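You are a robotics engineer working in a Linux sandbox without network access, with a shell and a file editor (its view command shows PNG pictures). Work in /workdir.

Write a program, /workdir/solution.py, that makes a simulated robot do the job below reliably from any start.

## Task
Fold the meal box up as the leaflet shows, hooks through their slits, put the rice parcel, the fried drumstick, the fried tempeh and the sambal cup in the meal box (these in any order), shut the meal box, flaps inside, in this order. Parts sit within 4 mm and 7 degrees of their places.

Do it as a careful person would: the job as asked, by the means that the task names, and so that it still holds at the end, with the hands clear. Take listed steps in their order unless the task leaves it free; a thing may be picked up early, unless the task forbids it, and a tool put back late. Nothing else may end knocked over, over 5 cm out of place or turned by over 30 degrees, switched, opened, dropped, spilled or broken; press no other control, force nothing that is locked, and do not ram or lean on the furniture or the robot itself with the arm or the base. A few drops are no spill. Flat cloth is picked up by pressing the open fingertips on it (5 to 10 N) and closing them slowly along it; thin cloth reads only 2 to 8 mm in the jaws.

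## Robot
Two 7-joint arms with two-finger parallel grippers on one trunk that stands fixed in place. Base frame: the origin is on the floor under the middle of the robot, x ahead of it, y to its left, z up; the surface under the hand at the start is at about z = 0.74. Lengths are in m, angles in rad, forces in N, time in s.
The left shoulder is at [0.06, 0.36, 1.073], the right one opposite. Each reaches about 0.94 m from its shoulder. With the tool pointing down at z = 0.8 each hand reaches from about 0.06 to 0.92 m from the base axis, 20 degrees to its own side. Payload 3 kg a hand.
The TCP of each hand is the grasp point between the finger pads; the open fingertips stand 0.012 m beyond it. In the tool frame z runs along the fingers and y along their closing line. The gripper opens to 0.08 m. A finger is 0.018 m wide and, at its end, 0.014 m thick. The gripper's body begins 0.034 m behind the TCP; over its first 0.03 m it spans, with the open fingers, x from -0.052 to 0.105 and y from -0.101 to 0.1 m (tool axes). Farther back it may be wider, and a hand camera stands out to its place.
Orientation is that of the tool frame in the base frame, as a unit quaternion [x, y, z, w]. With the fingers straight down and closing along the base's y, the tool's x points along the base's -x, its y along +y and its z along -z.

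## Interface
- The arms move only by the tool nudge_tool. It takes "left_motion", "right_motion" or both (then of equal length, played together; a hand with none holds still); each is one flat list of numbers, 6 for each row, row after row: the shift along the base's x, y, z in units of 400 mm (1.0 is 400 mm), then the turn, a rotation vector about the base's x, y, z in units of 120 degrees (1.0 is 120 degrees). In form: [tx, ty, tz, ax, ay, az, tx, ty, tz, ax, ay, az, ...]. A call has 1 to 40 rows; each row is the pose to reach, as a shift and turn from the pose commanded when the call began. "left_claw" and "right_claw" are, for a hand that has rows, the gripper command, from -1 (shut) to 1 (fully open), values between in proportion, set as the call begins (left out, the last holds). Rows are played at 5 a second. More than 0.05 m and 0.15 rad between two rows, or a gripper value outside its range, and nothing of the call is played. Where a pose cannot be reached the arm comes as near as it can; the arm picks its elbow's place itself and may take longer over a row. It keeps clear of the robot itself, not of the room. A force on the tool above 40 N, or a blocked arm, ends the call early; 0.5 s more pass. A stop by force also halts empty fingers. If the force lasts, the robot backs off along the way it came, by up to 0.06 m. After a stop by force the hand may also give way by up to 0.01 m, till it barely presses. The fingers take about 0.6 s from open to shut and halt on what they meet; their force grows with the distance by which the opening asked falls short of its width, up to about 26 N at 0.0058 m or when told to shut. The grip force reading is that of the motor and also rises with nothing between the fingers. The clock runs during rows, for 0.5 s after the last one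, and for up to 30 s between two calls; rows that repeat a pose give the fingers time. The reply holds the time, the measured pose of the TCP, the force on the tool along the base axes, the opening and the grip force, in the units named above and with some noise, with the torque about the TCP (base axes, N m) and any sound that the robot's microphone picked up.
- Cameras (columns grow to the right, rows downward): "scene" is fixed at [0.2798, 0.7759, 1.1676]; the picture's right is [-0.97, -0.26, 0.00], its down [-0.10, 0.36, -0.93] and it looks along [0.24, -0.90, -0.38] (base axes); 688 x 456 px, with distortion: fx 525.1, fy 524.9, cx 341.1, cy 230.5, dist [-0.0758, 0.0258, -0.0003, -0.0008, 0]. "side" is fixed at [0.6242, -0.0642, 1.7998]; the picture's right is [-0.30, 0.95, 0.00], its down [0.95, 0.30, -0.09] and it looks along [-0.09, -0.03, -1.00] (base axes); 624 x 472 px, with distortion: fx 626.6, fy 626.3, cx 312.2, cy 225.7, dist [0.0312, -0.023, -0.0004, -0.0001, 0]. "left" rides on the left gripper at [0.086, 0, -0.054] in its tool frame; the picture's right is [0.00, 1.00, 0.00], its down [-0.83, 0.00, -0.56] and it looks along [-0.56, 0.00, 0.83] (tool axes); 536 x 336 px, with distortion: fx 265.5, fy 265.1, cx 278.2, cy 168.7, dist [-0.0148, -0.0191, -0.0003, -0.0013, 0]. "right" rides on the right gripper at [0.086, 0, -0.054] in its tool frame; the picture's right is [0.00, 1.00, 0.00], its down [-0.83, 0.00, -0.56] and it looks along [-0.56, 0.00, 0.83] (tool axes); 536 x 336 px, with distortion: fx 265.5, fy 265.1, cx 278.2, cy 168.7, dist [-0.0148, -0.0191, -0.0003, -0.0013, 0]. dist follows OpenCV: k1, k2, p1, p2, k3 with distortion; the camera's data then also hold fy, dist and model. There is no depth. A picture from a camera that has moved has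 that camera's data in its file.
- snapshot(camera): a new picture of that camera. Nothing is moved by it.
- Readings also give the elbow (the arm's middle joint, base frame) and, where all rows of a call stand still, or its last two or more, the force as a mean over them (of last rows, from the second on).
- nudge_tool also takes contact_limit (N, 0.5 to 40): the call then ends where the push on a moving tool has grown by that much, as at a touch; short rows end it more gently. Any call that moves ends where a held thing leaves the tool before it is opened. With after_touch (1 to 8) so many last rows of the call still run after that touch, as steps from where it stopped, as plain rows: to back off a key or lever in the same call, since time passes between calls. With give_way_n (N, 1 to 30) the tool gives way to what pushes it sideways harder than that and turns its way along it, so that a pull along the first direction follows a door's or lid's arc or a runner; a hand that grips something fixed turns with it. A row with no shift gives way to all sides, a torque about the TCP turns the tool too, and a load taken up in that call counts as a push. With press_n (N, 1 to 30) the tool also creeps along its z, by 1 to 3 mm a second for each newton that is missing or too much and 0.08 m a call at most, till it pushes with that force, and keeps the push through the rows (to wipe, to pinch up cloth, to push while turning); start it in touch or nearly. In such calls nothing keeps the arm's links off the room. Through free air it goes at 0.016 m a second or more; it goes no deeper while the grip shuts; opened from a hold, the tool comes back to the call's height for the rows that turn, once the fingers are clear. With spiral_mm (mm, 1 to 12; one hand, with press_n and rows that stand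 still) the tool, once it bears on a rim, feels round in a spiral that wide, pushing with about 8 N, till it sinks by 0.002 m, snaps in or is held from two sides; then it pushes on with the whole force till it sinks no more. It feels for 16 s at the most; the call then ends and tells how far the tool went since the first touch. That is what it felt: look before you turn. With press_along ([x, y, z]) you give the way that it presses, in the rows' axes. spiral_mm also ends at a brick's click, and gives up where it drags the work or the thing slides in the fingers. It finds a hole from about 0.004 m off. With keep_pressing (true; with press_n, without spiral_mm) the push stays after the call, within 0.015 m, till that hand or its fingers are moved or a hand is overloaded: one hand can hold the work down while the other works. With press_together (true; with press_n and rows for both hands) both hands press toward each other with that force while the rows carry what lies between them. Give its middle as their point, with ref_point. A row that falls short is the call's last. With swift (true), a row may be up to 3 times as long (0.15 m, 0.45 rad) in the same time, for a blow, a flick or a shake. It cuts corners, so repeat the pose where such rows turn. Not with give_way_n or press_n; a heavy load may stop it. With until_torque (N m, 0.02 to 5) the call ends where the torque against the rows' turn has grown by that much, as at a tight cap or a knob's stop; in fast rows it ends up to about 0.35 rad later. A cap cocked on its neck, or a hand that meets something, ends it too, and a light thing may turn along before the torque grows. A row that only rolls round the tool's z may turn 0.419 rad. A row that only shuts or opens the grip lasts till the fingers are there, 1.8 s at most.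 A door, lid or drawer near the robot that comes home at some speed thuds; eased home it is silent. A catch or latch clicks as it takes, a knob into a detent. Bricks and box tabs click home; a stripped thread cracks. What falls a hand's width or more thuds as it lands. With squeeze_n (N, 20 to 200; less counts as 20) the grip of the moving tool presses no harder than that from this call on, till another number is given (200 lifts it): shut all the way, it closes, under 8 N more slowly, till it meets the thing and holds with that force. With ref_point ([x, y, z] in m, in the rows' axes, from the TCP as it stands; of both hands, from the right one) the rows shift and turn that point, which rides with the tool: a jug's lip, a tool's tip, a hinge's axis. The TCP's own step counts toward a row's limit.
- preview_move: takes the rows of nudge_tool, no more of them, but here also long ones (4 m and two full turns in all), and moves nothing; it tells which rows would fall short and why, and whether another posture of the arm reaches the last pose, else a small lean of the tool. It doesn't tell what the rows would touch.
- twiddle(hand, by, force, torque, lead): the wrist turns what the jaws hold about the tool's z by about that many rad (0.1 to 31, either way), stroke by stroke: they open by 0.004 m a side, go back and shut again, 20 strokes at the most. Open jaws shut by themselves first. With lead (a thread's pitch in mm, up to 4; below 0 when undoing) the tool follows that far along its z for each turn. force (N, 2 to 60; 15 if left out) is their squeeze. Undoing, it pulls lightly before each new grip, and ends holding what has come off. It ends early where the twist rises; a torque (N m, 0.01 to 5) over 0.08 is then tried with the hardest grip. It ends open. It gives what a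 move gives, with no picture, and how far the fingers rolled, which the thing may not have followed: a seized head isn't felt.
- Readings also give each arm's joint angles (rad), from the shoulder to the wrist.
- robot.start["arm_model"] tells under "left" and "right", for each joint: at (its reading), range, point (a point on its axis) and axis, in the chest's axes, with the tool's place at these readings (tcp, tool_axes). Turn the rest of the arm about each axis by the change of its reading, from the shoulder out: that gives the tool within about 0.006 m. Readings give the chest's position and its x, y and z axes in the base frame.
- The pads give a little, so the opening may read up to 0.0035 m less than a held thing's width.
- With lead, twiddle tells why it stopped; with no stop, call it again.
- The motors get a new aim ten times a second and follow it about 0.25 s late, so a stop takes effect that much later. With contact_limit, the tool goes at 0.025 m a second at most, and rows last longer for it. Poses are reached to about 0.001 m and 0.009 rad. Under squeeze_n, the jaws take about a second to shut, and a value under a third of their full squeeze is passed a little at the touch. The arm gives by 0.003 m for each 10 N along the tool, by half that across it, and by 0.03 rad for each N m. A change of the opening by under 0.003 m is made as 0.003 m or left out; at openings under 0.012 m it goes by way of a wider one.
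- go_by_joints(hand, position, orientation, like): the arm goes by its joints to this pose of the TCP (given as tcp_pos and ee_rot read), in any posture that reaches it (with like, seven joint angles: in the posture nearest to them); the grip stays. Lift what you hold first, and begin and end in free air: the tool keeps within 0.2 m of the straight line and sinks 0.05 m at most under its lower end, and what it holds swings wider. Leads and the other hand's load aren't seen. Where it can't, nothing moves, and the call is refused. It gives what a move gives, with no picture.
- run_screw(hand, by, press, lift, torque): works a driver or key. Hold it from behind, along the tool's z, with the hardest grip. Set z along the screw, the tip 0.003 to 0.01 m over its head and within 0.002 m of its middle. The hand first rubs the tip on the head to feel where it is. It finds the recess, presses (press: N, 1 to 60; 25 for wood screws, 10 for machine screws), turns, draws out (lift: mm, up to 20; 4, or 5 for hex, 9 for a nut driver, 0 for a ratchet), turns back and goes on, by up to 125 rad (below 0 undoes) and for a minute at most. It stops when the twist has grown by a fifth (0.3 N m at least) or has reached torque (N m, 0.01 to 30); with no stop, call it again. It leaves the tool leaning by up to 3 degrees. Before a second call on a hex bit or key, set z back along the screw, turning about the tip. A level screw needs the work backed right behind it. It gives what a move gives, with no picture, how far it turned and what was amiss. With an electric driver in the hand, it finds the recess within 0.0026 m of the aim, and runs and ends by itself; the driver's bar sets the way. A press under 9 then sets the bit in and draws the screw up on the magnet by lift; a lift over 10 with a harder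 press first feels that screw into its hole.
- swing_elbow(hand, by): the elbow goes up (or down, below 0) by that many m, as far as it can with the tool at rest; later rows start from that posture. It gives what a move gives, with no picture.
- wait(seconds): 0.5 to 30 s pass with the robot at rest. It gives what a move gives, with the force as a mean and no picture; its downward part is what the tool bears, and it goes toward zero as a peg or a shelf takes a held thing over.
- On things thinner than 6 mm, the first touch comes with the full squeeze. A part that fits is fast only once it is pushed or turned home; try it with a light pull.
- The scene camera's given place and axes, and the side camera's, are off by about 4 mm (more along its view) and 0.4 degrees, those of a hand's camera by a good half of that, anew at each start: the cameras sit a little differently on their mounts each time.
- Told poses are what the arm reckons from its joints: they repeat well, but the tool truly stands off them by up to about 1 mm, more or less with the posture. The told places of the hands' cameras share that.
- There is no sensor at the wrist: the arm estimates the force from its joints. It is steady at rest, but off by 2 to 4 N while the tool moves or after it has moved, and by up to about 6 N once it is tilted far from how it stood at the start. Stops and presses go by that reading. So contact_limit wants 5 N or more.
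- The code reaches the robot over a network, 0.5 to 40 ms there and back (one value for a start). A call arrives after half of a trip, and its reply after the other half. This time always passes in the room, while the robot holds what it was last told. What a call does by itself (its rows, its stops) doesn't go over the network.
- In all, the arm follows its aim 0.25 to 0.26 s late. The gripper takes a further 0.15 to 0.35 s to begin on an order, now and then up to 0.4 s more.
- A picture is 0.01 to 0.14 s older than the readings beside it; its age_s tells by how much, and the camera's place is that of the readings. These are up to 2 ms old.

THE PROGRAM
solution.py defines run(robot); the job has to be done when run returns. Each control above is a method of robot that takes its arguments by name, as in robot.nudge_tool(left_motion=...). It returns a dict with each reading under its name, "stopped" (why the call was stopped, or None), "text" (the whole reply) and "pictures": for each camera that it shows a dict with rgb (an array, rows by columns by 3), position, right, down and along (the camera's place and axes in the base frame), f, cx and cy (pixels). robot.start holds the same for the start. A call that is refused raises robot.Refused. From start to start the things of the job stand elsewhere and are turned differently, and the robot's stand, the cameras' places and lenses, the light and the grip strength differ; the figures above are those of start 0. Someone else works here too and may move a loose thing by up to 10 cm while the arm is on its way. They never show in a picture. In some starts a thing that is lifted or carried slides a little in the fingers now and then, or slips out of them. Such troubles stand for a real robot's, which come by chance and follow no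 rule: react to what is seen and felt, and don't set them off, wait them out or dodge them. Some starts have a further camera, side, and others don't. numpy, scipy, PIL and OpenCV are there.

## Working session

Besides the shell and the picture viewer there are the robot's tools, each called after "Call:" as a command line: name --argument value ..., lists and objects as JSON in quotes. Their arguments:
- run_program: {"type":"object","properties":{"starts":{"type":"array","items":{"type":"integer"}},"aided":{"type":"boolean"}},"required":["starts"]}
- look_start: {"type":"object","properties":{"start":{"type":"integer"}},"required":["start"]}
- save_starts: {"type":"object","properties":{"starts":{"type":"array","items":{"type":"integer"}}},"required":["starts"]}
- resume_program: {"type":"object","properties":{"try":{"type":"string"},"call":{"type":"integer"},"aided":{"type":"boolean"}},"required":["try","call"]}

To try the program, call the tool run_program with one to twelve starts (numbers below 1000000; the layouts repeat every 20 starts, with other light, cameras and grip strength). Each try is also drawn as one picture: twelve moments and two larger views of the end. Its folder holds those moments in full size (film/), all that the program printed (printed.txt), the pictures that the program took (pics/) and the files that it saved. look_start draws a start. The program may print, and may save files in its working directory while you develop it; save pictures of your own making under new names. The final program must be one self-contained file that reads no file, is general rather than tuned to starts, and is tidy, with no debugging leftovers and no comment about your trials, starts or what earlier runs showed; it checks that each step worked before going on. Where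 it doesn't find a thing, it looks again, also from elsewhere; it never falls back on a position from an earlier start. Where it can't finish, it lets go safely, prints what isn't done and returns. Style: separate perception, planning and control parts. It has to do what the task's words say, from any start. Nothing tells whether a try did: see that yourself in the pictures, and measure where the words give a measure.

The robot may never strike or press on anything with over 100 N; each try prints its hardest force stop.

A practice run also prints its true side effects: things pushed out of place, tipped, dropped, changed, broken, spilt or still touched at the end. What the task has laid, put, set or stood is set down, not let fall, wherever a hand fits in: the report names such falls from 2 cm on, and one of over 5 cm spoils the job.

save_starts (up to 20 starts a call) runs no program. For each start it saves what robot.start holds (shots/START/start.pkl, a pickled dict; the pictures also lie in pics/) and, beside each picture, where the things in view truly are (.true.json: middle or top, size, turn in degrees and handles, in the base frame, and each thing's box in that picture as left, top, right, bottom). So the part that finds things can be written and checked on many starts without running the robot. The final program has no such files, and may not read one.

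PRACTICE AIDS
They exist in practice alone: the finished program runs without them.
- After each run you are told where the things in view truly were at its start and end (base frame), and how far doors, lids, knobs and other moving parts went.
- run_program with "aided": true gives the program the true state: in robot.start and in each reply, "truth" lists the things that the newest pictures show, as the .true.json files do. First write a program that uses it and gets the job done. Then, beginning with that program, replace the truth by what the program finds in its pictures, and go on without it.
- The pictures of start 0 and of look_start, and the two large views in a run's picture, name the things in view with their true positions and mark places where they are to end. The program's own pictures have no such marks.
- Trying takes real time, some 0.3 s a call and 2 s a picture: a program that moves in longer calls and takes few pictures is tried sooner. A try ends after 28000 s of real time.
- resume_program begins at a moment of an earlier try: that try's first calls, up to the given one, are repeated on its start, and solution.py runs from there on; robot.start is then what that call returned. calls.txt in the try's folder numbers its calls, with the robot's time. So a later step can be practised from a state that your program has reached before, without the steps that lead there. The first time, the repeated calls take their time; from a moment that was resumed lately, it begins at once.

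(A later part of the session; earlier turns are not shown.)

```bash
cd /workdir && cat dev/plan.py
```

```text
# ======================================================================================
# Planning. With the lid toward the robot, the side x > 0 of the box is the left hand's,
# so a hand's number (+1 or -1) also names its side.
# ======================================================================================

FINGER_HALF_WIDTH = 9
POINTING_DOWN = np.diag([1.0, -1.0, -1.0])
VANTAGES = (350, 310), (370, 190), (480, 400)
EASY_POSTURE = vec(0, -0.5, 0.1, 2.4, 0, 1.2, 0)

# For each food, in the order of packing: how far along it the fingers grip, about where they set it down,
# and in which directions they then push it, as they cannot let go of it next to a wall.
GRIPS = {RICE: -4, TEMPEH: 0, DRUMSTICK: -20, CUP: 0}
SPOTS = {RICE: (29, 4), TEMPEH: (-21, 4), DRUMSTICK: (-35, -23), CUP: (10, -33)}
SHOVES = (RICE, 0), (RICE, 90), (TEMPEH, 0), (TEMPEH, 90), (DRUMSTICK, 180)


def hand_axes(azimuth, pitch=0):
    """Fingers down with the camera toward azimuth, then pitched so that the camera sinks."""
    return turn("z", azimuth) @ turn("y", pitch) @ POINTING_DOWN


def outward(hand):
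    return 90 - 90 * hand


def from_shoulder(hand, point):
    return point[:2] - vec(60, 360 * hand)


def bearing(hand, point):
    return heading(from_shoulder(hand, point))


def wrist_turn(hand, pose):
    """Roughly how far the last joint is from the middle of its range, for a pose in the base frame."""
    _, _, z, w = Rotation.from_matrix(pose.R @ POINTING_DOWN).as_quat()
    return wrap(2 * heading((w, z)) - 180 + 45 * hand - bearing(hand, pose.p))


def strain(hand, pose):
    """How near a pose in the base frame takes the arm to its limits, which lie at 1."""
    reach = np.linalg.norm(from_shoulder(hand, pose.p))
    return max(abs(wrist_turn(hand, pose)) / 155, reach / 790, -hand * pose.p[1] / 250)


def elbow_spread(hand, frame, wide=False):
    """The posture that keeps an arm's wrist out of the other's way, for a box at frame.

    Wide suits an arm that holds the blank while the other works nearer to the robot.
    """
    own_side = np.clip(hand * frame.p[1] / 150, 0, 1.1)
    return 0.9 + 0.9 * own_side if wide else 0.3 + 0.5 * own_side


def interpolate(hand, start, way):
    """Rows of allowed size through base-frame waypoints, turning the way round that the wrist can."""
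    rows = []
    for goal in way:
        twist = wrist_turn(hand, goal) - wrist_turn(hand, start) + bearing(hand, goal.p) - bearing(hand, start.p)
        tilt = Rotation.from_matrix(turn("z", -twist) @ goal.R @ start.R.T).as_rotvec()
        swing = abs(np.radians(twist)) + np.linalg.norm(tilt)
        need = max(max(np.linalg.norm(goal.p - start.p), 50 * swing) / (goal.speed / 5), swing / 0.145)
        count = max(1, int(np.ceil(need - 1e-6)))
        for t in np.arange(1, count + 1) / count:
            axes = turn("z", twist * t) @ Rotation.from_rotvec(tilt * t).as_matrix() @ start.R
            rows.append(Pose(start.p + (goal.p - start.p) * t, axes))
        start = goal
    return rows or [start]


def pushing(point, azimuth, lean=0, camera=-1):
    """The fingers' leading edge at point, pushing toward azimuth with their narrow faces.

    A positive lean puts the wrist ahead of the fingertips. The camera leads (+1) or trails (-1).
    """
    axes = hand_axes(azimuth + 90 - 90 * camera, camera * lean)
    return Pose(vec(*point) - axes @ (FINGER_HALF_WIDTH * camera, 0, TIP), axes)


def lookout(side, height=260, out=170):
    return Pose((out * side, 0, height), hand_axes(outward(side), 10))


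def calibration_poses(hand):
    """Places from which one camera sees the blank from three sides, from near and from far."""
    return [Pose((x * hand, y, z), hand_axes(outward(hand) + swing * hand, pitch)) for x, y, z, swing, pitch in
            ((-20, 75, 200, 110, 0), (-20, -75, 200, -110, 0), (70, -80, 150, 0, 0), (170, 110, 200, 0, 10))]


def survey_pose(hand, vantage):
    """In the base frame: high over the table, looking across it."""
    x, y = vantage
    return Pose((x, y * hand, TABLE + 420), hand_axes(180))


def roomiest(table, outline, yaw, near):
    """The place close to near at which an outline, turned by yaw, keeps clear of the other things."""
    xs, ys = np.meshgrid(table.edge + np.arange(70, 131, 5), np.arange(-250, 251, 5))
    places = np.column_stack([xs.ravel(), ys.ravel()])
    crowding = np.maximum(20 - table.room_at(places[:, None] + outline @ turn("z", yaw)[:2, :2].T), 0)
    cost = np.sum(crowding ** 2, axis=1) + np.sum((places - near) ** 2, axis=1) / 100
    return flat_pose(*places[cost.argmin()], TABLE, yaw)


def folding_place(table):
    """The lid hangs over the table's edge, and there is room for the fingers beside the walls."""
    outline = vec(*[(x, y) for x in steps(-180, 180, 40) for y in steps(-130, 110, 20)])
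    return roomiest(table, outline, 90, (table.edge + np.clip(520 - table.edge, 115, 130), 0))


def packing_place(table, frame):
    """The lid is away from the robot, with room for a hand between it and the leaflet."""
    return flat_pose(table.edge + 100, frame.p[1], TABLE, -90)


def holding_pose(hand, y):
    """The open fingers pressed on the floor of the blank."""
    return Pose((55 * hand, y, TIP - 7), hand_axes(outward(hand), 4))


def plan_slide(table, box, goal):
    """A hand, where it is to press on the blank, and the places through which it can so take it toward goal."""
    frame = box.frame
    swing, path = wrap(goal.yaw - frame.yaw), [frame]
    if abs(swing) > 16:
        for by in steps(0, swing, 8)[:-1]:
            path.append(roomiest(table, RIM[::6, 1:3], frame.yaw + by, (0.8 * path[-1].p + 0.2 * goal.p)[:2]))
    path = (path + [goal])[:15]

    def merit(choice):
        hand, press = choice
        strains = []
        for pose in (place @ press for place in path):
            x, camera_x = pose.p[0], pose.apply((107, 0, 0))[0]
            if strain(hand, pose) > 1 or x < table.edge + 60 or camera_x > max(table.edge + 350, x + 50):
                break
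            strains.append(strain(hand, pose))
        return len(strains) - max(strains, default=0)

    # Pressed on a side wall the blank follows a turn well; pressed on its floor, it does little more than shift.
    choices = [(hand, Pose((102 * side, 0, TIP - 3), hand_axes(azimuth)))
               for hand in HANDS for side in HANDS for azimuth in (0, 180) if box.angles["side", side] < 8]
    best = max(choices or [(hand, holding_pose(hand, 56)) for hand in HANDS], key=merit)
    return *best, path[:int(np.ceil(merit(best)))]


class Crease:
    """Finger poses for folding a panel whose parent lies flat, at one place along its crease."""

    def __init__(self, name, place, lean=0, camera=-1):
        panel = PANELS[name]
        self.frame, self.length, self.lean, self.camera = panel.crease, panel.length, lean, camera
        self.along = place * np.sum(panel.crease.R[:, 1])

    def edge(self, out, up, lean=None):
        """The leading edge so far out from the crease and so far above the table."""
        lean = self.lean if lean is None else lean
        return self.frame @ pushing((out, self.along, up - CARD / 2), 180, lean, self.camera)

    def on_face(self, radius, angle, rise=0, lean=None):
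        """The leading edge on the outer face of the panel folded to angle."""
        half = CARD / 2
        return self.edge(radius * cos(angle) + half * sin(angle),
                         radius * sin(angle) - half * cos(angle) + half + rise, lean)

    def sweep(self, last):
        """The way of a finger that gets under a loosened panel and raises it to the last angle."""
        low = 4 + 2 * FINGER_HALF_WIDTH * sin(max(-self.lean, 0))
        arc = [self.edge(self.length * cos(a) + 1, max(self.length * sin(a) - 11, low)) for a in steps(14, last, 11)]
        return [pose.at(100) for pose in [self.edge(self.length + 5, low)] + arc]


def wing_crease(table, frame, side):
    """A wing's crease, at a place that is well beyond the table's edge."""
    return Crease(("wing", side), np.clip(frame.apply((125 * side, 0, 0))[0] - table.edge + 28, 160, 195), 15)


def corner_pose(side, angle, slack, deeper=0):
    """One open finger behind the front wall and the other on its tab, folded to angle."""
    gap, radius, height = 60, 27, 34
    along, normal = vec(side * cos(angle), sin(angle)), vec(side * sin(angle), -cos(angle))
    on_tab = vec(side * 90.3, -58) + radius * along + (CARD / 2 - deeper) * normal
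    wall_y = -58 - CARD / 2 - slack
    on_wall = vec(on_tab[0] - side * np.sqrt(gap ** 2 - (on_tab[1] - wall_y) ** 2), wall_y)
    return pushing((*(on_tab + on_wall) / 2, height), heading(on_tab - on_wall) + 90 * side, -10, 1)


def tipping_pose(hand, angle):
    """The grip on a side wall with the box rolled about the crease of its back wall."""
    axes = hand_axes(-90, 45)
    return PANELS["wall", BACK].fold(-angle) @ Pose(vec(87.5 * hand, -4, 46) - axes @ (0, 0, TIP), axes)


def tipped_tab_pose(hand, deeper):
    """One of the open fingers on a back tab while the box lies on its back wall."""
    return pushing((hand * (91 - deeper), 35, 30), outward(-hand), -22)


def upright_tab_pose(hand, end, deeper):
    """One of the fingers, 20 mm open, on a tab of the upright box, with the hand clear of the wing."""
    return pushing((hand * (91 - deeper), 19 * end, 42), outward(-hand), -31)


def food_grip(food):
    """The hand in the food's frame, with the fingertips high enough to clear a tray's rim."""
    return Pose((0, GRIPS[food], 11 + TIP), hand_axes(-90))


def plan_grip(hand, food, pose):
    """Of the ways to grip a food that lies at pose, the easiest on the wrist; skewed where none is in its range."""
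    grips = [pose @ flat_pose(0, 0, 0, yaw) @ food_grip(food) for yaw in range(0, 360, food.period)]
    grip = min(grips, key=lambda each: abs(wrist_turn(hand, each) - 30 * hand))
    wrist = wrist_turn(hand, grip)
    return Pose(grip.p, turn("z", np.clip(wrist, -155, 155) - wrist) @ grip.R)


def footprint(food, pose):
    return [cv2.convexHull(np.float32(pose.apply(part)[:, :2]))[:, 0] for part in food.parts]


class Packing:
    """The room that the walls, the hooks and the other foods leave for one food in the box."""

    def __init__(self, food, packed):
        free = np.zeros((200, 200), np.uint8)
        free[43:158, 13:188] = 1
        hooks = [rectangle(79 * side, 88 * side, 13 * end, 19 * end) for side in HANDS for end in ENDS]
        others = [part for other, pose in packed.items() if other is not food for part in footprint(other, pose)]
        for outline in hooks + others:
            cv2.fillConvexPoly(free, np.round(vec(*outline) + 100).astype(np.int32), 0)
        self.food, self.room = food, ndimage.distance_transform_edt(free) - ndimage.distance_transform_edt(1 - free)

    def gaps(self, points):
        return read_at(self.room, points[:, :2] + 100)

    def spot(self, held):
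        """The hand's pose for setting down the food, held at this pose in the tool frame."""
        jaw, usual = self.food.width / 2 + 2.5, vec(*SPOTS[self.food], 0)
        low = np.vstack([held.apply(np.insert(part, 2, 0, axis=1)) for part in footprint(self.food, Pose())]
                        + [block((-9, 0, 9), (-jaw - 15, -jaw, jaw, jaw + 15), (0,))])
        knuckles = block((-10.5, 10.5), (-jaw - 26, jaw + 26), (0,))
        body = block((-20,), (-100, 100), (0,)) + block((-52.5,), (-16, 16), (0,))

        def hand_at(x, y, swing):
            return Pose((x, y, 14 + TIP), hand_axes(swing - 90))

        def merit(choice):
            pose = hand_at(*choice)
            jam = max(np.max(np.abs(pose.apply(knuckles)[:, :2]) - (86, 56)), pose.apply(body)[:, 1].max() - 57, 0)
            return min(self.gaps(pose.apply(low)).min(), 5) - 10 * jam - np.abs(choice - usual) @ (0.05, 0.05, 0.02)

        best = max((vec(x, y, swing) for x in range(-40, 41, 4) for y in range(-40, 5, 4)
                    for swing in range(-24, 25, 8)), key=merit)
        return hand_at(*max((best + step - (3, 3, 3) for step in np.ndindex(7, 7, 7)), key=merit))

    def shove(self, pose, azimuth):
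        """Where the shut fingers come down, meet the food and stop in pushing it as far as there is room; or None."""
        way = vec(cos(azimuth), sin(azimuth))
        outline = np.vstack(footprint(self.food, pose))
        middle = pose.apply((0, GRIPS[self.food], 0))[:2]
        # Only the middle half of its breadth needs a free way; the rest may brush past its neighbours.
        core = (outline + middle + np.outer((outline - middle) @ way, way)) / 2
        distance = next(d for d in range(200) if self.gaps(core + (d + 1) * way).min() < min(d - 4, 4))
        touch = middle + way * (np.min((outline - middle) @ way) - np.abs(way) @ (12, FINGER_HALF_WIDTH))
        poses = [Pose((*np.clip(touch + d * way, (-59, -44), (59, 4)), 15 + TIP), hand_axes(-90))
                 for d in (-6, 0, distance)]
        fingers = poses[0].apply(block((-9, 9), (-14, 14), (0,)))
        fits = self.gaps(fingers).min() > 1 and (touch - poses[0].p[:2]) @ way > 3
        return poses if fits and distance > 4 and np.linalg.norm(poses[1].p[:2] - touch) < 8 else None


def lid_point(angle, x, along, inward):
    """A point given from the lid's crease, with the lid so far forward of upright."""
    return vec(x, 59 - along * sin(angle) - inward * cos(angle), 58.75 + along * cos(angle) - inward * sin(angle))


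def tuck_edge(lid, tuck):
    return lid_point(lid, 0, 114.5 + 28 * cos(tuck), 28 * sin(tuck))


def tuck_grip_pose(side, lid, tuck):
    """The jaws on the tuck flap, just above its crease."""
    grip = Pose((20 * side, 0, TIP + 5), hand_axes(outward(side)))
    return Pose(lid_point(lid, 0, 114.5, 0), turn("x", lid + tuck)) @ grip


def backing_pose(side, clear):
    """A corner of the shut fingers behind the middle of the back wall."""
    return pushing((25 * side, 60 + clear, 46), -90, -32)


def lid_push_pose(side, lid):
    """The shut fingers on the outside of the lid."""
    return Pose(lid_point(lid, 0, 106, -CARD / 2) + (0, 14, TIP), hand_axes(outward(side)))


def wing_pose(side, lid, overlap, depth, slant, twist=0):
    """The front one of the fingers, 24 mm apart, on a wing, so far inside the lid's edge and under it.

    At a slant of 50 degrees to the lid the other finger lies on the lid; a twist takes it farther in.
    """
    corner = Pose(lid_point(lid, (86.75 - overlap) * side, 84, depth), turn("x", lid - slant))
    axes = hand_axes(outward(side), 27) @ turn("z", -twist * side)
    return corner @ Pose(axes @ (FINGER_HALF_WIDTH, -12 * side, -TIP), axes)


def tucking_pose(side, gap, lid, y, z):
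    """The fingers so far apart, the front one's inner edge at (y, z) and the rear one on the lid."""
    under_lid = (vec(0, y, z) - lid_point(lid, 0, 0, -CARD / 2)) @ (0, -cos(lid), -sin(lid))
    roll = turn("x", lid - 90 + np.degrees(np.arcsin(under_lid / gap)))
    return Pose((26 * side, y, z), roll) @ pushing((0, gap / 2, 0), outward(side), 8, 1)
```

```bash
cd /workdir && sed -n 1,420p dev/job.py
```

```text
class Bench:
    """The arms and the hands' cameras, and what they have shown of the table and the box."""

    def __init__(self, robot):
        self.robot, self.arms = robot, Arms(robot)
        self.mounts = {hand: Pose() for hand in HANDS}
        self.table = None
        self.box = Box(flat_pose(600, 0, TABLE, 0), dict.fromkeys(PANELS, 0))
        self.doubts = {}
        self.holder = None

    def side_of(self, hand):
        return hand if self.box.frame.yaw > 0 else -hand

    def nearer_hand(self):
        return LEFT if self.box.frame.p[1] > 0 else RIGHT

    def is_at(self, place, distance, angle):
        offset = place.inverse() @ self.box.frame
        return np.linalg.norm(offset.p) < distance and abs(offset.yaw) < angle

    def believe(self, box):
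        self.box, self.arms.frame = box, box.frame

    def expect(self, angles):
        self.believe(self.box.folded(angles))

    def view(self, hand):
        name = HANDS[hand]
        if not self.arms.still:
            self.arms.wait(0.5)
        reply = self.robot.snapshot(camera=name)
        parts = [self.arms.measured(each).apply(part)
                 for each in HANDS for part in hand_blocks(self.arms.gap(each), whole=each != hand)]
        trace_view(self, hand, reply, parts)  #DEV
        return View(hand, reply["pictures"][name], self.mounts, parts)

    def look(self, *hands, within=np.inf, **search):
        """See where the box is, and settle the doubts about its creases."""
        views, before = [self.view(hand) for hand in hands], self.box.frame
        box = locate_box(views, self.box, self.doubts, **search)
        trace_look(self, views, box, self.doubts)  #DEV
        if not box:
            raise Setback("the box is not to be seen")
        self.believe(box)
        self.doubts = {}
        if not self.is_at(before, within, within):
            raise Setback("the box has moved")
        return views

    def over(self, hand, pose, height=110):
        """Waypoints that take a hand up, across and down to pose."""
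        return [self.arms.aim(hand).lifted_to(height), pose.lifted_to(height), pose.at(150)]

    def send_off(self, goals, height, gaps=None):
        if self.holder and self.holder[0] in goals:
            self.holder = None
        self.arms.move({hand: [self.arms.aim(hand).lifted_to(height), goal] for hand, goal in goals.items()}, gaps)
        for hand in goals:
            self.settle(hand)

    def settle(self, hand, wide=False):
        self.arms.settle(hand, elbow_spread(hand, self.box.frame, wide))

    def withdraw(self, *hands):
        """Take hands to where they see the box from their own sides."""
        height = 200 if self.box.angles["wall", BACK] < 20 else 260
        self.send_off({hand: lookout(self.side_of(hand), height) for hand in hands}, height - 90)

    def inspect(self, *hands):
        self.withdraw(*hands)
        if len(hands) == 2:
            self.doubts |= {tab: (35, 90) for tab in TABS if self.box.angles[tab] > 72}
        self.look(*hands)

    def go_high(self, *hands, vantage=VANTAGES[0]):
        """Take hands to where they overlook the whole table."""
        self.send_off({hand: self.arms.frame.inverse() @ survey_pose(hand, vantage) for hand in hands}, 260)

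    def survey(self):
        """Search the whole table for the box, from one vantage after another."""
        for vantage in VANTAGES:
            with suppress(Setback):
                self.go_high(*HANDS, vantage=vantage)
                self.arms.move({hand: [] for hand in HANDS}, dict.fromkeys(HANDS, 80))
                return self.look(*HANDS, reach=320, swing=180)
        raise Setback("the box is nowhere to be seen")

    def let_go(self):
        """Loosen any grip, and draw each hand out along its fingers and up."""
        self.holder = None
        for hand in 2 * list(HANDS):
            with suppress(Setback):
                if self.arms.pose(hand).p[2] < 220:
                    self.arms.go(hand, gap=max(20, self.arms.gap(hand) + 6))
                    out = self.arms.pose(hand) @ Pose((0, 0, -50), speed=80)
                    self.arms.go(hand, out, out.lifted_to(260))

    def recover(self):
        """After a setback: untangle the arms, and see afresh where the box is and how it stands."""
        for hand in HANDS:
            with suppress(Setback):
                self.arms.go_by_joints(hand, survey_pose(hand, VANTAGES[0]), EASY_POSTURE)
        doubts = self.doubts
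        if self.box.angles["wall", BACK] > 75:
            doubts = self.doubts = {"lid": (-30, 50), "tuck": (-30, 60)} | doubts
        self.survey()
        if doubts:
            self.doubts = doubts
            self.inspect(*HANDS)


class Task:
    """One thing to be achieved: what it is, what to do for it, and how to tell that it is done."""

    def __init__(self, aim, act, is_done, tries=4):
        self.aim, self.act, self.is_done, self.tries = aim, act, is_done, tries

    def achieve(self, bench):
        shaken = False
        for attempt in range(self.tries + 1):
            try:
                if shaken:
                    bench.recover()
                    shaken = False
                if self.is_done():
                    return True
                if attempt < self.tries:
                    trace_task(self, bench, attempt)  #DEV
                    self.act()
            except Setback as setback:
                print(f"Setback in trying to {self.aim}: {setback}")
                log('SETBACK', setback)  #DEV
                bench.let_go()
                shaken = True
        return False


class Stage:
    """A part of the job."""

    def __init__(self, bench):
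        self.bench, self.arms = bench, bench.arms

    def angle(self, name):
        return self.bench.box.angles[name]

    def folding(self, aim, name, least, act, *arguments):
        return Task(aim, partial(act, *arguments), lambda: self.angle(name) > least)

    def hooking(self, aim, act):
        return Task(aim, act, lambda: not self.open_corners(), 10)

    def open_corners(self):
        return [tab[1:] for tab in TABS if self.angle(tab) < 72]

    def squeeze_corner(self):
        """On the upright box: press a tab home while the other hand presses on the tab opposite."""
        hand, end = self.open_corners()[0]

        def both(deeper, speed):
            self.arms.move({each: [upright_tab_pose(self.bench.side_of(each), end, deeper).at(speed)] for each in HANDS})
        hand = self.bench.side_of(hand)
        self.bench.inspect(*HANDS)
        self.bench.doubts = dict.fromkeys(TABS, (35, 90))
        self.arms.move({each: self.bench.over(each, upright_tab_pose(self.bench.side_of(each), end, -42)) for each in HANDS},
                       dict.fromkeys(HANDS, 20))
        self.arms.go(-hand, upright_tab_pose(self.bench.side_of(-hand), end, -1).at(40))
        both(0, 30)
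        st(self.arms, 'squeeze 0', 1, -1)  #DEV
        both(4, 10)
        st(self.arms, 'squeeze 4', 1, -1)  #DEV
        both(-42, 60)
        st(self.arms, 'off')  #DEV
        self.bench.expect({("tab", side, end): 90 for side in HANDS})
        self.bench.inspect(*HANDS)


class Folder(Stage):
    """Folds the flat blank up into an open box."""

    def __init__(self, bench):
        super().__init__(bench)
        self.place = None
        self.calibrated = False
        self.rise = dict.fromkeys(HANDS, 0.5)

    def tasks(self):
        yield Task("find the blank and the table's edge", self.find_blank, lambda: self.place)
        yield Task("slide the blank to the table's edge", self.slide, lambda: self.bench.is_at(self.place, 9, 4), 9)
        yield Task("calibrate the cameras", self.calibrate, lambda: self.calibrated)
        for hand, word in HANDS.items():
            yield self.folding(f"fold up the {word} wall", ("side", hand), 86, self.fold_side, hand)
        for hand, word in reversed(HANDS.items()):
            for end, which in ENDS.items():
                yield self.folding(f"fold the {which} {word} hook", ("hook", hand, end), 65, self.fold_hook, hand, end)
            yield self.folding(f"crease the {word} wing", ("wing", hand), 20, self.crease_wing, hand)
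            yield self.folding(f"bend the back {word} tab", ("tab", hand, BACK), 45, self.bend_back_tab, hand)
        yield self.hooking("hook in the four corners", self.lock_corner)
        yield Task("turn the box round", partial(turn_box, self.bench), partial(is_turned, self.bench))

    def find_blank(self):
        table = Table(self.bench.survey())
        if table.edge:
            self.bench.table, self.place = table, folding_place(table)
            log('goal', table.edge, self.place.p)  #DEV

    def slide(self):
        """Press on the blank with the open fingers and take it along, slowly, lest it chatter."""
        hand, press, path = plan_slide(self.bench.table, self.bench.box, self.place)
        if len(path) < 2:
            raise Setback("the blank is out of reach")
        self.arms.go(hand, press.shifted(z=150), gap=80)
        self.bench.look(hand, within=15)
        self.arms.go(hand, press.shifted(z=14).at(150), press.at(12))
        self.arms.go(hand, *[(self.arms.frame.inverse() @ place @ press).at(11) for place in path[1:]])
        self.bench.believe(Box(path[-1], self.bench.box.angles))
        self.bench.go_high(hand)
        self.bench.look(*HANDS)

    def calibrate(self):
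        """Find how the cameras truly sit on the hands, from how the blank appears in them."""
        views = []
        for hand in HANDS:
            for pose in calibration_poses(hand):
                self.arms.go(hand, pose)
                views += self.bench.look(hand, within=15)
            self.bench.send_off({hand: lookout(hand, out=300)}, 200)
        for _ in range(2):
            self.bench.believe(fit_box(views, self.bench.box, mounts=self.bench.mounts))
        trace_look(self.bench, views, self.bench.box, None)  #DEV
        self.calibrated = agreement(views, self.bench.box) > 0.5

    def hold(self, hand, y, wide=False):
        """Pin the blank to the table with the open fingers of one hand."""
        if not self.bench.is_at(self.place, 30, 12):
            self.bench.go_high(*HANDS)
            self.slide()
        if self.bench.holder == (hand, y, wide):
            return
        self.bench.withdraw(-hand)
        pose = holding_pose(hand, y)
        self.arms.go(hand, *self.bench.over(hand, pose.lifted_to(85), 85), gap=80)
        self.bench.settle(hand, wide)
        self.arms.go(hand, pose.shifted(z=14).at(150), pose.at(10))
        self.bench.holder = hand, y, wide
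        self.bench.look(-hand, within=10)

    def feel_card(self, hand, crease):
        """Touch the card near its edge, to learn how much higher the table is than the arm reckons."""
        out = crease.length - 5
        self.arms.go(hand, *self.bench.over(hand, crease.edge(out, 5), 40), crease.edge(out, 0).at(8), gap=0)
        self.rise[hand] = self.arms.pose(hand).p[2] - crease.edge(out, CARD).p[2]
        self.arms.go(hand, crease.edge(out, 3.5).at(30), crease.edge(out + 9, 3.5).at(50))

    def catch_edge(self, hand, crease):
        """Press the fingers against a panel's cut edge; returns how far from the crease they met it."""
        start, end = crease.length + 4, crease.length - 4
        up = aim = self.rise[hand] + 0.4
        for _ in range(4):
            self.arms.go(hand, crease.edge(start, up + 2).at(100), crease.edge(start, up).at(5),
                         crease.edge(start - 3, aim).at(8), crease.edge(end, aim).at(8))
            offset = self.arms.pose(hand).p - crease.edge(0, up).p
            met = offset @ crease.frame.R[:, 0]
            st(self.arms, f'caught up {up:.1f} aim {aim:.1f} du {met - crease.length:.1f}', hand)  #DEV
            if offset[2] < 0.45 and met > end + 1:
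                return met
            aim -= np.clip(offset[2], 0.2, 0.8)
        raise Setback("the fingers do not catch the edge of the card")

    def prise(self, hand, crease, angle):
        """Lift a flat panel by friction on its cut edge."""
        radius, up = self.catch_edge(hand, crease) - 3.5, self.rise[hand] + 0.4
        self.arms.go(hand, *[crease.edge(radius * cos(a), radius * sin(a) + up).at(25) for a in steps(0, angle, 7)[1:]])
        st(self.arms, 'prised', hand)  #DEV

    def loosen_wall(self, hand, crease):
        """Bend a wall up so that it springs back to where a finger fits under it."""
        self.feel_card(hand, crease)
        self.prise(hand, crease, 42)
        if np.linalg.norm(self.arms.pose(hand).p - self.arms.aim(hand).p) < 1.8:
            raise Setback("the wall slipped off the fingers")
        self.arms.go(hand, crease.edge(64, 36).at(100))

    def fold_side(self, hand):
        """Fold a side wall almost flat onto the floor, so that it springs back to upright."""
        name = "side", hand
        crease = Crease(name, 0)
        self.hold(-hand, 40)
        self.bench.doubts = {name: (0, 120)}
        if self.angle(name) < 12:
            self.loosen_wall(hand, crease)
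        else:
            self.arms.go(hand, crease.edge(64, 36), gap=0)
        onward = [crease.on_face(46, a).at(100) for a in (105, 120, 135, 150, 160, 164, 167, 168)]
        self.arms.go(hand, *crease.sweep(90), *onward)
        st(self.arms, 'top', hand)  #DEV
        self.arms.wait(0.8)
        self.arms.go(hand, *[crease.on_face(46, a).at(100) for a in (150, 130, 110, 90, 75)], crease.edge(14, 75))
        self.bench.expect({name: 91})
        self.bench.inspect(hand)

    def fold_hook(self, hand, end):
        """Roll a hook right over onto its tab, so that it springs back to square."""
        name = "hook", hand, end
        crease = Crease(name, 76 * end, 18)
        self.hold(-hand, 0, wide=True)
        self.bench.doubts = {name: (0, 110)}
        if self.angle(name) < 25:
            self.feel_card(hand, crease)
            shift = self.catch_edge(hand, crease) - crease.length
        else:
            self.arms.go(hand, *self.bench.over(hand, crease.edge(16, 4), 40), gap=0)
            shift = 0
        rise = self.rise[hand]
        way = [crease.edge(8 * cos(a) + shift, 8 * sin(a) + rise).at(10) for a in (15, 30, 45, 60)]
        way += [crease.edge(8 * cos(a) + shift, 8 * sin(a) + rise + 1, 18 * (180 - a) / 120).at(12)
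                for a in (75, 90, 105, 120, 135, 150, 160, 168, 176)]
        self.arms.go(hand, *way)
        st(self.arms, 'hook', hand)  #DEV
        self.arms.go(hand, crease.edge(-6, 25, 0).at(60))
        self.bench.expect({name: 89})
        self.bench.inspect(hand)

    def crease_wing(self, hand):
        """Start the fold of a wing of the lid, which hangs over the table's edge."""
        name = "wing", hand
        self.hold(-hand, 56, wide=True)
        crease = wing_crease(self.bench.table, self.bench.box.frame, hand)
        self.bench.doubts = {name: (0, 60)}
        self.arms.go(hand, *self.bench.over(hand, crease.edge(34, -10), 40), crease.edge(20.5, -10).at(12), gap=0)
        met = (self.arms.pose(hand).p - crease.edge(0, -10).p) @ crease.frame.R[:, 0]
        radius = met - 4.5
        st(self.arms, f'met {met:.1f}', hand)  #DEV
        self.arms.go(hand, *[crease.edge(radius * cos(a) + 2.3, radius * sin(a) - 10).at(12) for a in steps(0, 72, 8)])
        st(self.arms, 'top', hand)  #DEV
        self.arms.go(hand, crease.edge(32, 11).at(60))
        self.bench.expect({name: 34})
        self.bench.inspect(hand)

    def bend_back_tab(self, hand):
        name = "tab", hand, BACK
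        crease = Crease(name, 88)
        self.hold(-hand, 56, wide=True)
        self.bench.doubts = {name: (0, 75)}
        self.arms.go(hand, *self.bench.over(hand, crease.edge(46, 5), 40), gap=0)
        if self.angle(name) < 15:
            self.prise(hand, crease, 56)
            self.arms.go(hand, crease.edge(46, 28).at(60))
            st(self.arms, 'loose', hand)  #DEV
        self.arms.go(hand, *crease.sweep(88), *[crease.on_face(30, a).at(60) for a in (100, 112, 120, 125)])
        st(self.arms, 'tab', hand)  #DEV
        self.arms.go(hand, *[crease.on_face(30, a) for a in (110, 90, 70, 55)], crease.edge(42, 42).at(100))
        self.bench.expect({name: 62})
        self.bench.inspect(hand)

    def lock_corner(self):
        """Bring a corner's tab round the side wall till its hook clicks through the slit."""
        hand, end = self.open_corners()[0]
        first = (-hand, end) in self.open_corners()
        if self.angle(("wall", BACK)) > 75:
            self.squeeze_corner()
        elif end == FRONT:
            self.lock_front_corner(hand, first)
        else:
            self.lock_tipped_corner(self.bench.nearer_hand())

    def press_home(self, hand, end, way):
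        """Push a tab well past the click of its hook, as a hook that has only just caught works loose."""
        self.arms.clicks = 0
        self.arms.go(hand, *way)
        st(self.arms, 'pressed', hand, -hand)  #DEV
        if self.arms.clicks:
            self.bench.expect({("wall", end): 90, ("tab", hand, end): 90})

    def lock_front_corner(self, hand, first):
        self.hold(-hand, 56)
        self.bench.doubts = {("wall", FRONT): (0, 95), ("tab", hand, FRONT): (0, 90)}
        slack = -0.7 if first else 3
        if first:
            self.arms.go(hand, Pose((120 * hand, -110, 130), hand_axes(90)))
            if self.angle(("wall", FRONT)) < 12:
                self.loosen_wall(hand, Crease(("wall", FRONT), 40 * hand, 0, 1))
            crease = Crease(("wall", FRONT), 87.3 * hand, -10, 1)
            self.arms.go(hand, crease.edge(62, 36).at(60), *crease.sweep(88), gap=60)
        else:
            self.arms.go(hand, *self.bench.over(hand, corner_pose(hand, 0, slack).shifted(y=-12)), gap=60)
        approach = [corner_pose(hand, a, slack).at(40) for a in (0, 15, 30, 45, 60, 70, 78, 84, 90)]
        self.press_home(hand, FRONT, approach + [corner_pose(hand, 90, slack, 5).at(10)])
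        self.arms.go(hand, approach[-1], approach[-1].shifted(15 * hand, -15).at(50))
        st(self.arms, 'off')  #DEV
        self.bench.inspect(*HANDS)

    def lock_tipped_corner(self, hand):
        """Roll the box onto its back wall with the other hand, and press the tab home while it lies so."""
        grip = tipping_pose(-hand, 0)
        self.bench.withdraw(*HANDS)
        self.bench.doubts = {("wall", BACK): (0, 95), ("tab", hand, BACK): (35, 90), "lid": (-5, 5)}
        self.bench.settle(-hand, wide=True)
        self.arms.go(-hand, grip.lifted_to(130), grip.shifted(z=35), grip.at(50), gap=30)
        self.arms.pinch(-hand)
        self.arms.go(-hand, *[tipping_pose(-hand, a).at(100) for a in steps(0, 91.5, 6)])
        st(self.arms, 'tipped', -hand)  #DEV
        try:
            self.arms.go(hand, *self.bench.over(hand, tipped_tab_pose(hand, -35)), gap=80)
            self.press_home(hand, BACK, [tipped_tab_pose(hand, 0).at(30), tipped_tab_pose(hand, 4).at(10)])
        finally:
            self.arms.go(hand, self.arms.aim(hand).shifted(35 * hand).at(100), lookout(hand))
            self.arms.go(-hand, *[tipping_pose(-hand, a).at(100) for a in steps(90, 0, 6)])
        self.arms.go(-hand, gap=20)
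        self.arms.go(-hand, grip.shifted(y=-15, z=30).at(100), grip.shifted(-80 * hand, -15, 60), lookout(-hand))
        self.bench.inspect(*HANDS)


def is_turned(bench):
    return bench.is_at(packing_place(bench.table, bench.box.frame), 35, 10)


def turn_box(bench):
```

```bash
cd /workdir && sed -n 420,720p dev/job.py
```

```text
def turn_box(bench):
    """Take the box by a side wall and set it with its lid away, so that the forearms need not pass over that."""
    arms, frame = bench.arms, bench.box.frame
    goal = packing_place(bench.table, frame)
    hand = bench.nearer_hand()
    swing = wrap(goal.yaw - frame.yaw - 90 * hand) + 90 * hand
    grip = Pose((87.5 * bench.side_of(hand), -18, 59), hand_axes(-90))
    bench.go_high(-hand)
    arms.go(hand, grip.shifted(80 * bench.side_of(hand), -15, 100), grip.shifted(z=30), grip.at(80), gap=20)
    arms.pinch(hand)
    shift = frame.inverse().apply(goal.p)
    way = [flat_pose(*shift[:2] * t, 2, swing * t) @ grip for t in steps(0, 1, 8 / max(abs(swing), 40))]
    arms.go(hand, *way, way[-1].shifted(z=-2))
    bench.believe(Box(goal, bench.box.angles))
    arms.go(hand, gap=20)
    arms.go(hand, grip.shifted(z=30).at(100), grip.shifted(0, -20, 60), Pose((-200 * hand, -40, 160), grip.R))
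    bench.inspect(*HANDS)


class Packer(Stage):
    """Puts the foods in the open box."""

    def __init__(self, bench):
        super().__init__(bench)
        self.packed = {}

    def tasks(self):
        for food in SPOTS:
            yield Task(f"put the {food.name} in the box", partial(self.pack, food), partial(self.packed.get, food), 5)

    def pack(self, food):
        if not is_turned(self.bench):
            turn_box(self.bench)
        hand, grip = self.approach(food)
        asked = self.grasp(hand, food, grip)
        try:
            self.put_in(hand, food, asked)
        except Setback as setback:
            print(f"Setback in carrying the {food.name}: {setback}")
            log('SETBACK', setback)  #DEV
            if self.holds(hand, asked) and food not in self.packed:
                self.put_back(hand, food, grip)
        self.take_stock(hand, food)
        for each, azimuth in SHOVES:
            if each in self.packed and CUP not in self.packed:
                self.shove(hand, each, azimuth)

    def search(self, food):
        """Look over the table for a food, from one vantage after another."""
        around_box = (MAP_X[:, None] > self.bench.table.edge) & ~cells_near(self.bench.box.frame.p, 100)
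        for vantage in VANTAGES:
            self.bench.go_high(*HANDS, vantage=vantage)
            ratings = {}
            for view in self.bench.look(*HANDS):
                ratings |= FoodFinder(view, food).find(around_box & cells_near((60, 360 * view.hand), 800))
            if ratings:
                return best_rated(ratings)
        raise Setback(f"the {food.name} is nowhere to be seen")

    def approach(self, food):
        """Come down over a food, looking again on the way; returns the hand and its grip in the base frame."""
        pose = self.search(food)
        hand = LEFT if pose.p[1] > self.bench.box.frame.p[1] else RIGHT
        self.bench.send_off({-hand: lookout(self.bench.side_of(-hand), out=200)}, 260)
        grip, height, travel = plan_grip(hand, food, pose), 150, 230
        for _ in range(6):
            hover = self.arms.frame.inverse() @ grip.shifted(z=height)
            self.arms.go(hand, *self.bench.over(hand, hover, travel), gap=80)
            if height > 100:
                self.bench.settle(hand)
            pose = best_rated(FoodFinder(self.bench.view(hand), food).find(cells_near(pose.p, 140)))
            if not pose:
                break
            before, grip = grip, plan_grip(hand, food, pose)
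            still = np.linalg.norm(grip.p - before.p) < height / 10
            if still and height < 100:
                return hand, grip
            height, travel = (60, 0) if still else (150, 150)
        raise Setback(f"the {food.name} is not where it was seen")

    def holds(self, hand, asked):
        return self.arms.gap(hand) > asked + 0.6

    def grasp(self, hand, food, grip):
        """Close gently on a food; returns the opening that was asked for, which the food keeps the fingers from."""
        grip = self.arms.frame.inverse() @ grip
        self.arms.go(hand, grip.shifted(z=50), grip.shifted(z=26).at(100), gap=food.width + 22)
        self.arms.go(hand, grip.at(25), contact_limit=7)
        if self.arms.pose(hand).p[2] > grip.p[2] + 3:
            raise Setback("the fingers have come down on something")
        for asked in food.width - vec(4.5, 7.5, 10.5):
            self.arms.go(hand, gap=asked)
            log('grasp', asked, self.arms.gap(hand), self.arms.read(hand, 'grasp_force'))  #DEV
            if self.holds(hand, asked + 0.6):
                return asked
        raise Setback(f"the fingers have missed the {food.name}")

    def put_in(self, hand, food, asked):
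        held = food_grip(food).inverse()
        spot = Packing(food, self.packed).spot(held)
        ahead = spot.shifted(y=-18, z=78)
        beside = ahead.shifted(230 * self.bench.side_of(hand) - ahead.p[0])
        self.arms.go(hand, self.arms.aim(hand).shifted(z=40).at(100), beside, ahead, carrying=True)
        self.bench.look(-hand, within=20)
        log('spot', spot.p, round(spot.yaw + 90), 'held', ferr(food, self.arms.measured(hand) @ held))  #DEV
        self.arms.go(hand, ahead, spot.shifted(z=66).at(80), carrying=True)
        self.arms.go(hand, spot.at(25), contact_limit=7, carrying=True)
        st(self.arms, f'down {self.arms.pose(hand).p[2] - spot.p[2]:.1f} gap {self.arms.gap(hand):.1f}', hand)  #DEV
        if not self.holds(hand, asked):
            raise Setback("it has slipped out")
        if self.arms.pose(hand).p[2] > spot.p[2] + 14:
            raise Setback("something is in its way")
        self.arms.go(hand, gap=food.width + 5)
        self.packed[food] = spot @ held
        self.arms.go(hand, spot.shifted(z=60).at(80))

    def over_lid(self, hand, pose):
        return [self.arms.aim(hand).shifted(y=-15).lifted_to(240), pose.lifted_to(240), pose.at(150)]

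    def put_back(self, hand, food, grip):
        grip = self.arms.frame.inverse() @ grip
        self.arms.go(hand, *self.over_lid(hand, grip.shifted(z=15)))
        self.arms.go(hand, grip.at(25), contact_limit=7)
        self.arms.go(hand, gap=food.width + 15)

    def shove(self, hand, food, azimuth):
        """Push a food aside with the shut fingers, to make room for the next."""
        way = Packing(food, self.packed).shove(self.packed[food], azimuth)
        log('shove', azimuth, way and [p.p[:2] for p in way])  #DEV
        if not way:
            return
        start, touch, end = way
        self.arms.go(hand, self.arms.aim(hand).shifted(y=-35), start.shifted(0, -18, 80), start.shifted(z=57).at(80), gap=0)
        self.arms.go(hand, start.shifted(z=22).at(80))
        self.arms.go(hand, start.at(25), end.at(20), contact_limit=7)
        st(self.arms, 'shoved', hand)  #DEV
        direction = vec(cos(azimuth), sin(azimuth), 0)
        reached = self.arms.aim(hand)
        self.packed[food] = self.packed[food].shifted(*direction * max((reached.p - touch.p) @ direction, 0))
        clear = reached.shifted(*-3 * direction)
        self.arms.go(hand, clear, clear.shifted(z=57).at(80))
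        self.take_stock(hand, food)

    def take_stock(self, hand, newest):
        """Look into the box from above, to see what lies where."""
        pose = Pose((0, 10, 185), hand_axes(-90, -12))
        self.arms.go(hand, *self.over_lid(hand, pose), gap=80)
        view, _ = self.bench.look(hand, -hand)
        frame = self.bench.box.frame
        cells = frame.inverse().apply(np.stack(np.broadcast_arrays(MAP_X[:, None], MAP_Y, TABLE), axis=-1))
        inside = (np.abs(cells[..., 0]) < 76) & (np.abs(cells[..., 1]) < 46)
        for food in {**self.packed, newest: None}:
            if food in self.packed:
                allowed = inside & cells_near(frame.apply(self.packed[food].p), 20)
            else:
                allowed = inside & ~np.any([cells_near(frame.apply(each.p), 35) for each in self.packed.values()], axis=0)
            seen = best_rated(FoodFinder(view, food).find(allowed))
            if seen:
                self.packed[food] = frame.inverse() @ seen
        trace_stock(self)  #DEV


class Closer(Stage):
    """Shuts the lid with its three flaps inside."""

    def tasks(self):
        yield self.hooking("hook in any corner that has come loose", self.squeeze_corner)
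        yield self.folding("crease the tuck flap", "tuck", 22, self.crease_tuck_flap)
        yield self.folding("bend the lid forward", "lid", 25, self.bend_lid)
        yield Task("shut the lid with its flaps inside", self.shut, self.is_shut, 6)

    def lid(self):
        """How far the lid leans forward of upright."""
        return self.angle(("wall", BACK)) + self.angle("lid") - 90

    def are_in(self, *flaps):
        return all(self.angle(flap) > 70 for flap in flaps)

    def is_shut(self):
        return self.lid() > 87.5 and self.are_in("tuck", *WINGS) and not self.open_corners()

    def crease_tuck_flap(self):
        """Pinch the flap and roll it forward, with the farther hand, whose wrist has more room for that."""
        if not is_turned(self.bench):
            turn_box(self.bench)
        self.bench.doubts = {"lid": (-10, 20)}
        self.bench.inspect(*HANDS)
        hand = -self.bench.nearer_hand()
        way = [tuck_grip_pose(-hand, self.lid(), a) for a in steps(self.angle("tuck"), 90, 8)]
        self.bench.doubts = {"lid": (-10, 30), "tuck": (0, 60)}
        self.arms.go(hand, way[0].shifted(z=50), way[0].at(100), gap=30)
        self.arms.pinch(hand)
        self.arms.go(hand, *way)
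        st(self.arms, 'rolled', hand)  #DEV
        self.arms.go(hand, *[tuck_grip_pose(-hand, self.lid(), a) for a in steps(82, 40, 8)])
        self.arms.go(hand, gap=30)
        self.arms.go(hand, self.arms.aim(hand) @ Pose((0, 0, -45)), lookout(-hand))
        self.bench.expect({"tuck": 35})
        self.bench.inspect(*HANDS)

    def bend_lid(self):
        """Push the lid well forward, so that it springs back to where both hands can take its wings."""
        way = [lid_push_pose(-LEFT, lid).at(70) for lid in steps(-6, 66, 7)]
        self.bench.withdraw(*HANDS)
        self.bench.doubts = {"lid": (0, 50), "tuck": (15, 60)}
        self.arms.go(LEFT, way[0].shifted(z=65), *way, gap=0)
        st(self.arms, 'lid bent', LEFT)  #DEV
        self.arms.go(LEFT, *[pose.at(150) for pose in way[:3:-1]], way[4].shifted(z=65), lookout(-LEFT))
        self.bench.expect({"lid": 32})
        self.bench.inspect(*HANDS)

    def shut(self):
        """Take up the shutting from wherever the lid and its flaps stand."""
        hand = -self.bench.nearer_hand()
        self.bench.doubts = dict.fromkeys(WINGS, (0, 60 if self.lid() < 65 else 20))
        self.bench.inspect(*HANDS)
        if self.open_corners():
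            return self.squeeze_corner()
        self.bench.doubts = {"lid": (20, 95), "tuck": (20, 66), **dict.fromkeys(WINGS, (0, 20))}
        if self.lid() < 44:
            self.lower_wings(self.lid())
            self.take_lid_over(hand)
            self.tuck_in(hand)
        elif not self.are_in(*WINGS):
            self.lift_lid(hand, 25)
            return self.bench.inspect(*HANDS)
        elif self.lid() < 78 or not self.are_in("tuck"):
            if self.lid() > 68:
                self.lift_lid(hand, 66)
            self.come_over_lid(hand)
            self.tuck_in(hand)
        else:
            self.arms.go(hand, *self.bench.over(hand, tucking_pose(-hand, 70, self.lid() - 8, -68, 64), 165), gap=70)
        self.steer(hand, 70, (85, -68, 61), (88, -68, 60.5), (90.8, -68, 60), speed=10)
        self.bench.expect(dict.fromkeys(("lid", "tuck", *WINGS), 90))
        self.bench.inspect(*HANDS)

    def lower_wings(self, lid):
        """Squeeze both wings in, and swing the lid down till they are between the side walls."""
        def both(*stages, speed, gap=None):
            self.arms.move({hand: [wing_pose(-hand, *stage).at(speed) for stage in stages] for hand in HANDS},
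                           None if gap is None else dict.fromkeys(HANDS, gap))
            st(self.arms, f'wings {self.arms.gap(1):.1f} {self.arms.gap(-1):.1f}', 1, -1)  #DEV
        both((lid, -45, 4, 24), speed=FAST, gap=0)
        both((lid, -25, 4, 24), speed=30, gap=24)
        both((lid, -16, 4, 24), (lid, -11, 10, 24), (lid, -4, 13, 24), (lid, 1, 13, 24), (lid, 5.5, 15, 24), speed=20)
        both(*[(lid + max(38 - lid, 0) * t, 5.5, 15 - 2.6 * t, 24 + 26 * t) for t in steps(0, 1, 0.25)], speed=50)
        both(*[(angle, 5.5, 12.4, 50) for angle in steps(44, 61, 6)], speed=40)

    def come_over_lid(self, hand):
        pose = tucking_pose(-hand, 56, 60, -86, 105)
        self.arms.go(hand, *self.bench.over(hand, pose.shifted(z=12), 165), pose.at(30), gap=56)
        st(self.arms, 'on lid', hand)  #DEV

    def take_lid_over(self, hand):
        """One hand goes from its wing onto the lid, while the other keeps the lid from springing back."""
        self.arms.go(-hand, *[wing_pose(hand, 61, 5.5 - 2 * t, 12.4 + 4.4 * t, 50, 30 * t) for t in steps(0, 1, 0.25)])
        self.arms.go(hand, self.arms.aim(hand).shifted(-55 * hand).at(60))
        self.come_over_lid(hand)
        self.arms.go(-hand, self.arms.aim(-hand).shifted(55 * hand).at(60))

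    def steer(self, hand, gap, *stages, speed=30):
        self.arms.go(hand, *[tucking_pose(-hand, gap, *stage).at(speed) for stage in stages], gap=gap)
        st(self.arms, f'tuck {vec(*stages[-1])} {self.arms.gap(hand):.1f}', hand)  #DEV

    def tuck_in(self, hand):
        """The front finger steers the flap in as the rear one lowers the lid; the other hand backs the box."""
        behind = backing_pose(hand, 12)
        round_box = [behind.shifted(190 * hand, 0, 130), behind.shifted(150 * hand, 0, 40)]
        self.steer(hand, 56, (68, -92, 87))
        self.arms.go(-hand, *round_box, behind, backing_pose(hand, 0).at(30), gap=0)
        # The less the flap is creased, the harder it pushes back and the more the arms give.
        deepest = -41 - self.angle("tuck") / 10
        self.steer(hand, 56, (68, -74, 87), (68, -71, 80), (68, -64.5, 72.5), (69, -56, 67), (70, deepest, 65))
        self.steer(hand, 56, (75, -50, 62), (78, -52, 61.5))
        self.steer(hand, 56, (82, -54.5, 61))
        self.steer(hand, 70, (82, -68, 61), speed=20)
        self.arms.go(-hand, behind.at(60), *reversed(round_box))

    def lift_lid(self, hand, last):
        """Raise the lid by friction on the edge of its flap."""
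        edges = {lid: tuck_edge(lid, self.angle("tuck")) for lid in steps(self.lid(), last, 6)}
        way = [tucking_pose(-hand, 74, lid - 4, y + 3, z - 6).at(25) for lid, (_, y, z) in edges.items()]
        self.arms.go(hand, *self.bench.over(hand, way[0].shifted(y=-12, z=4), 180), *way, way[-1].shifted(y=-8, z=20),
                     gap=74)
        st(self.arms, 'lifted', hand)  #DEV


def run(robot):
    bench = Bench(robot)
    tasks = [task for stage in (Folder, Packer, Closer) for task in stage(bench).tasks()]
    tasks = trace_start(bench, tasks)  #DEV
    while tasks and tasks[0].achieve(bench):
        tasks.pop(0)
    if tasks:
        bench.let_go()
        print("Not done:", "; ".join(task.aim for task in tasks))
    else:
        print("The meal box is folded, filled and shut.")
    trace_end(bench)  #DEV
```

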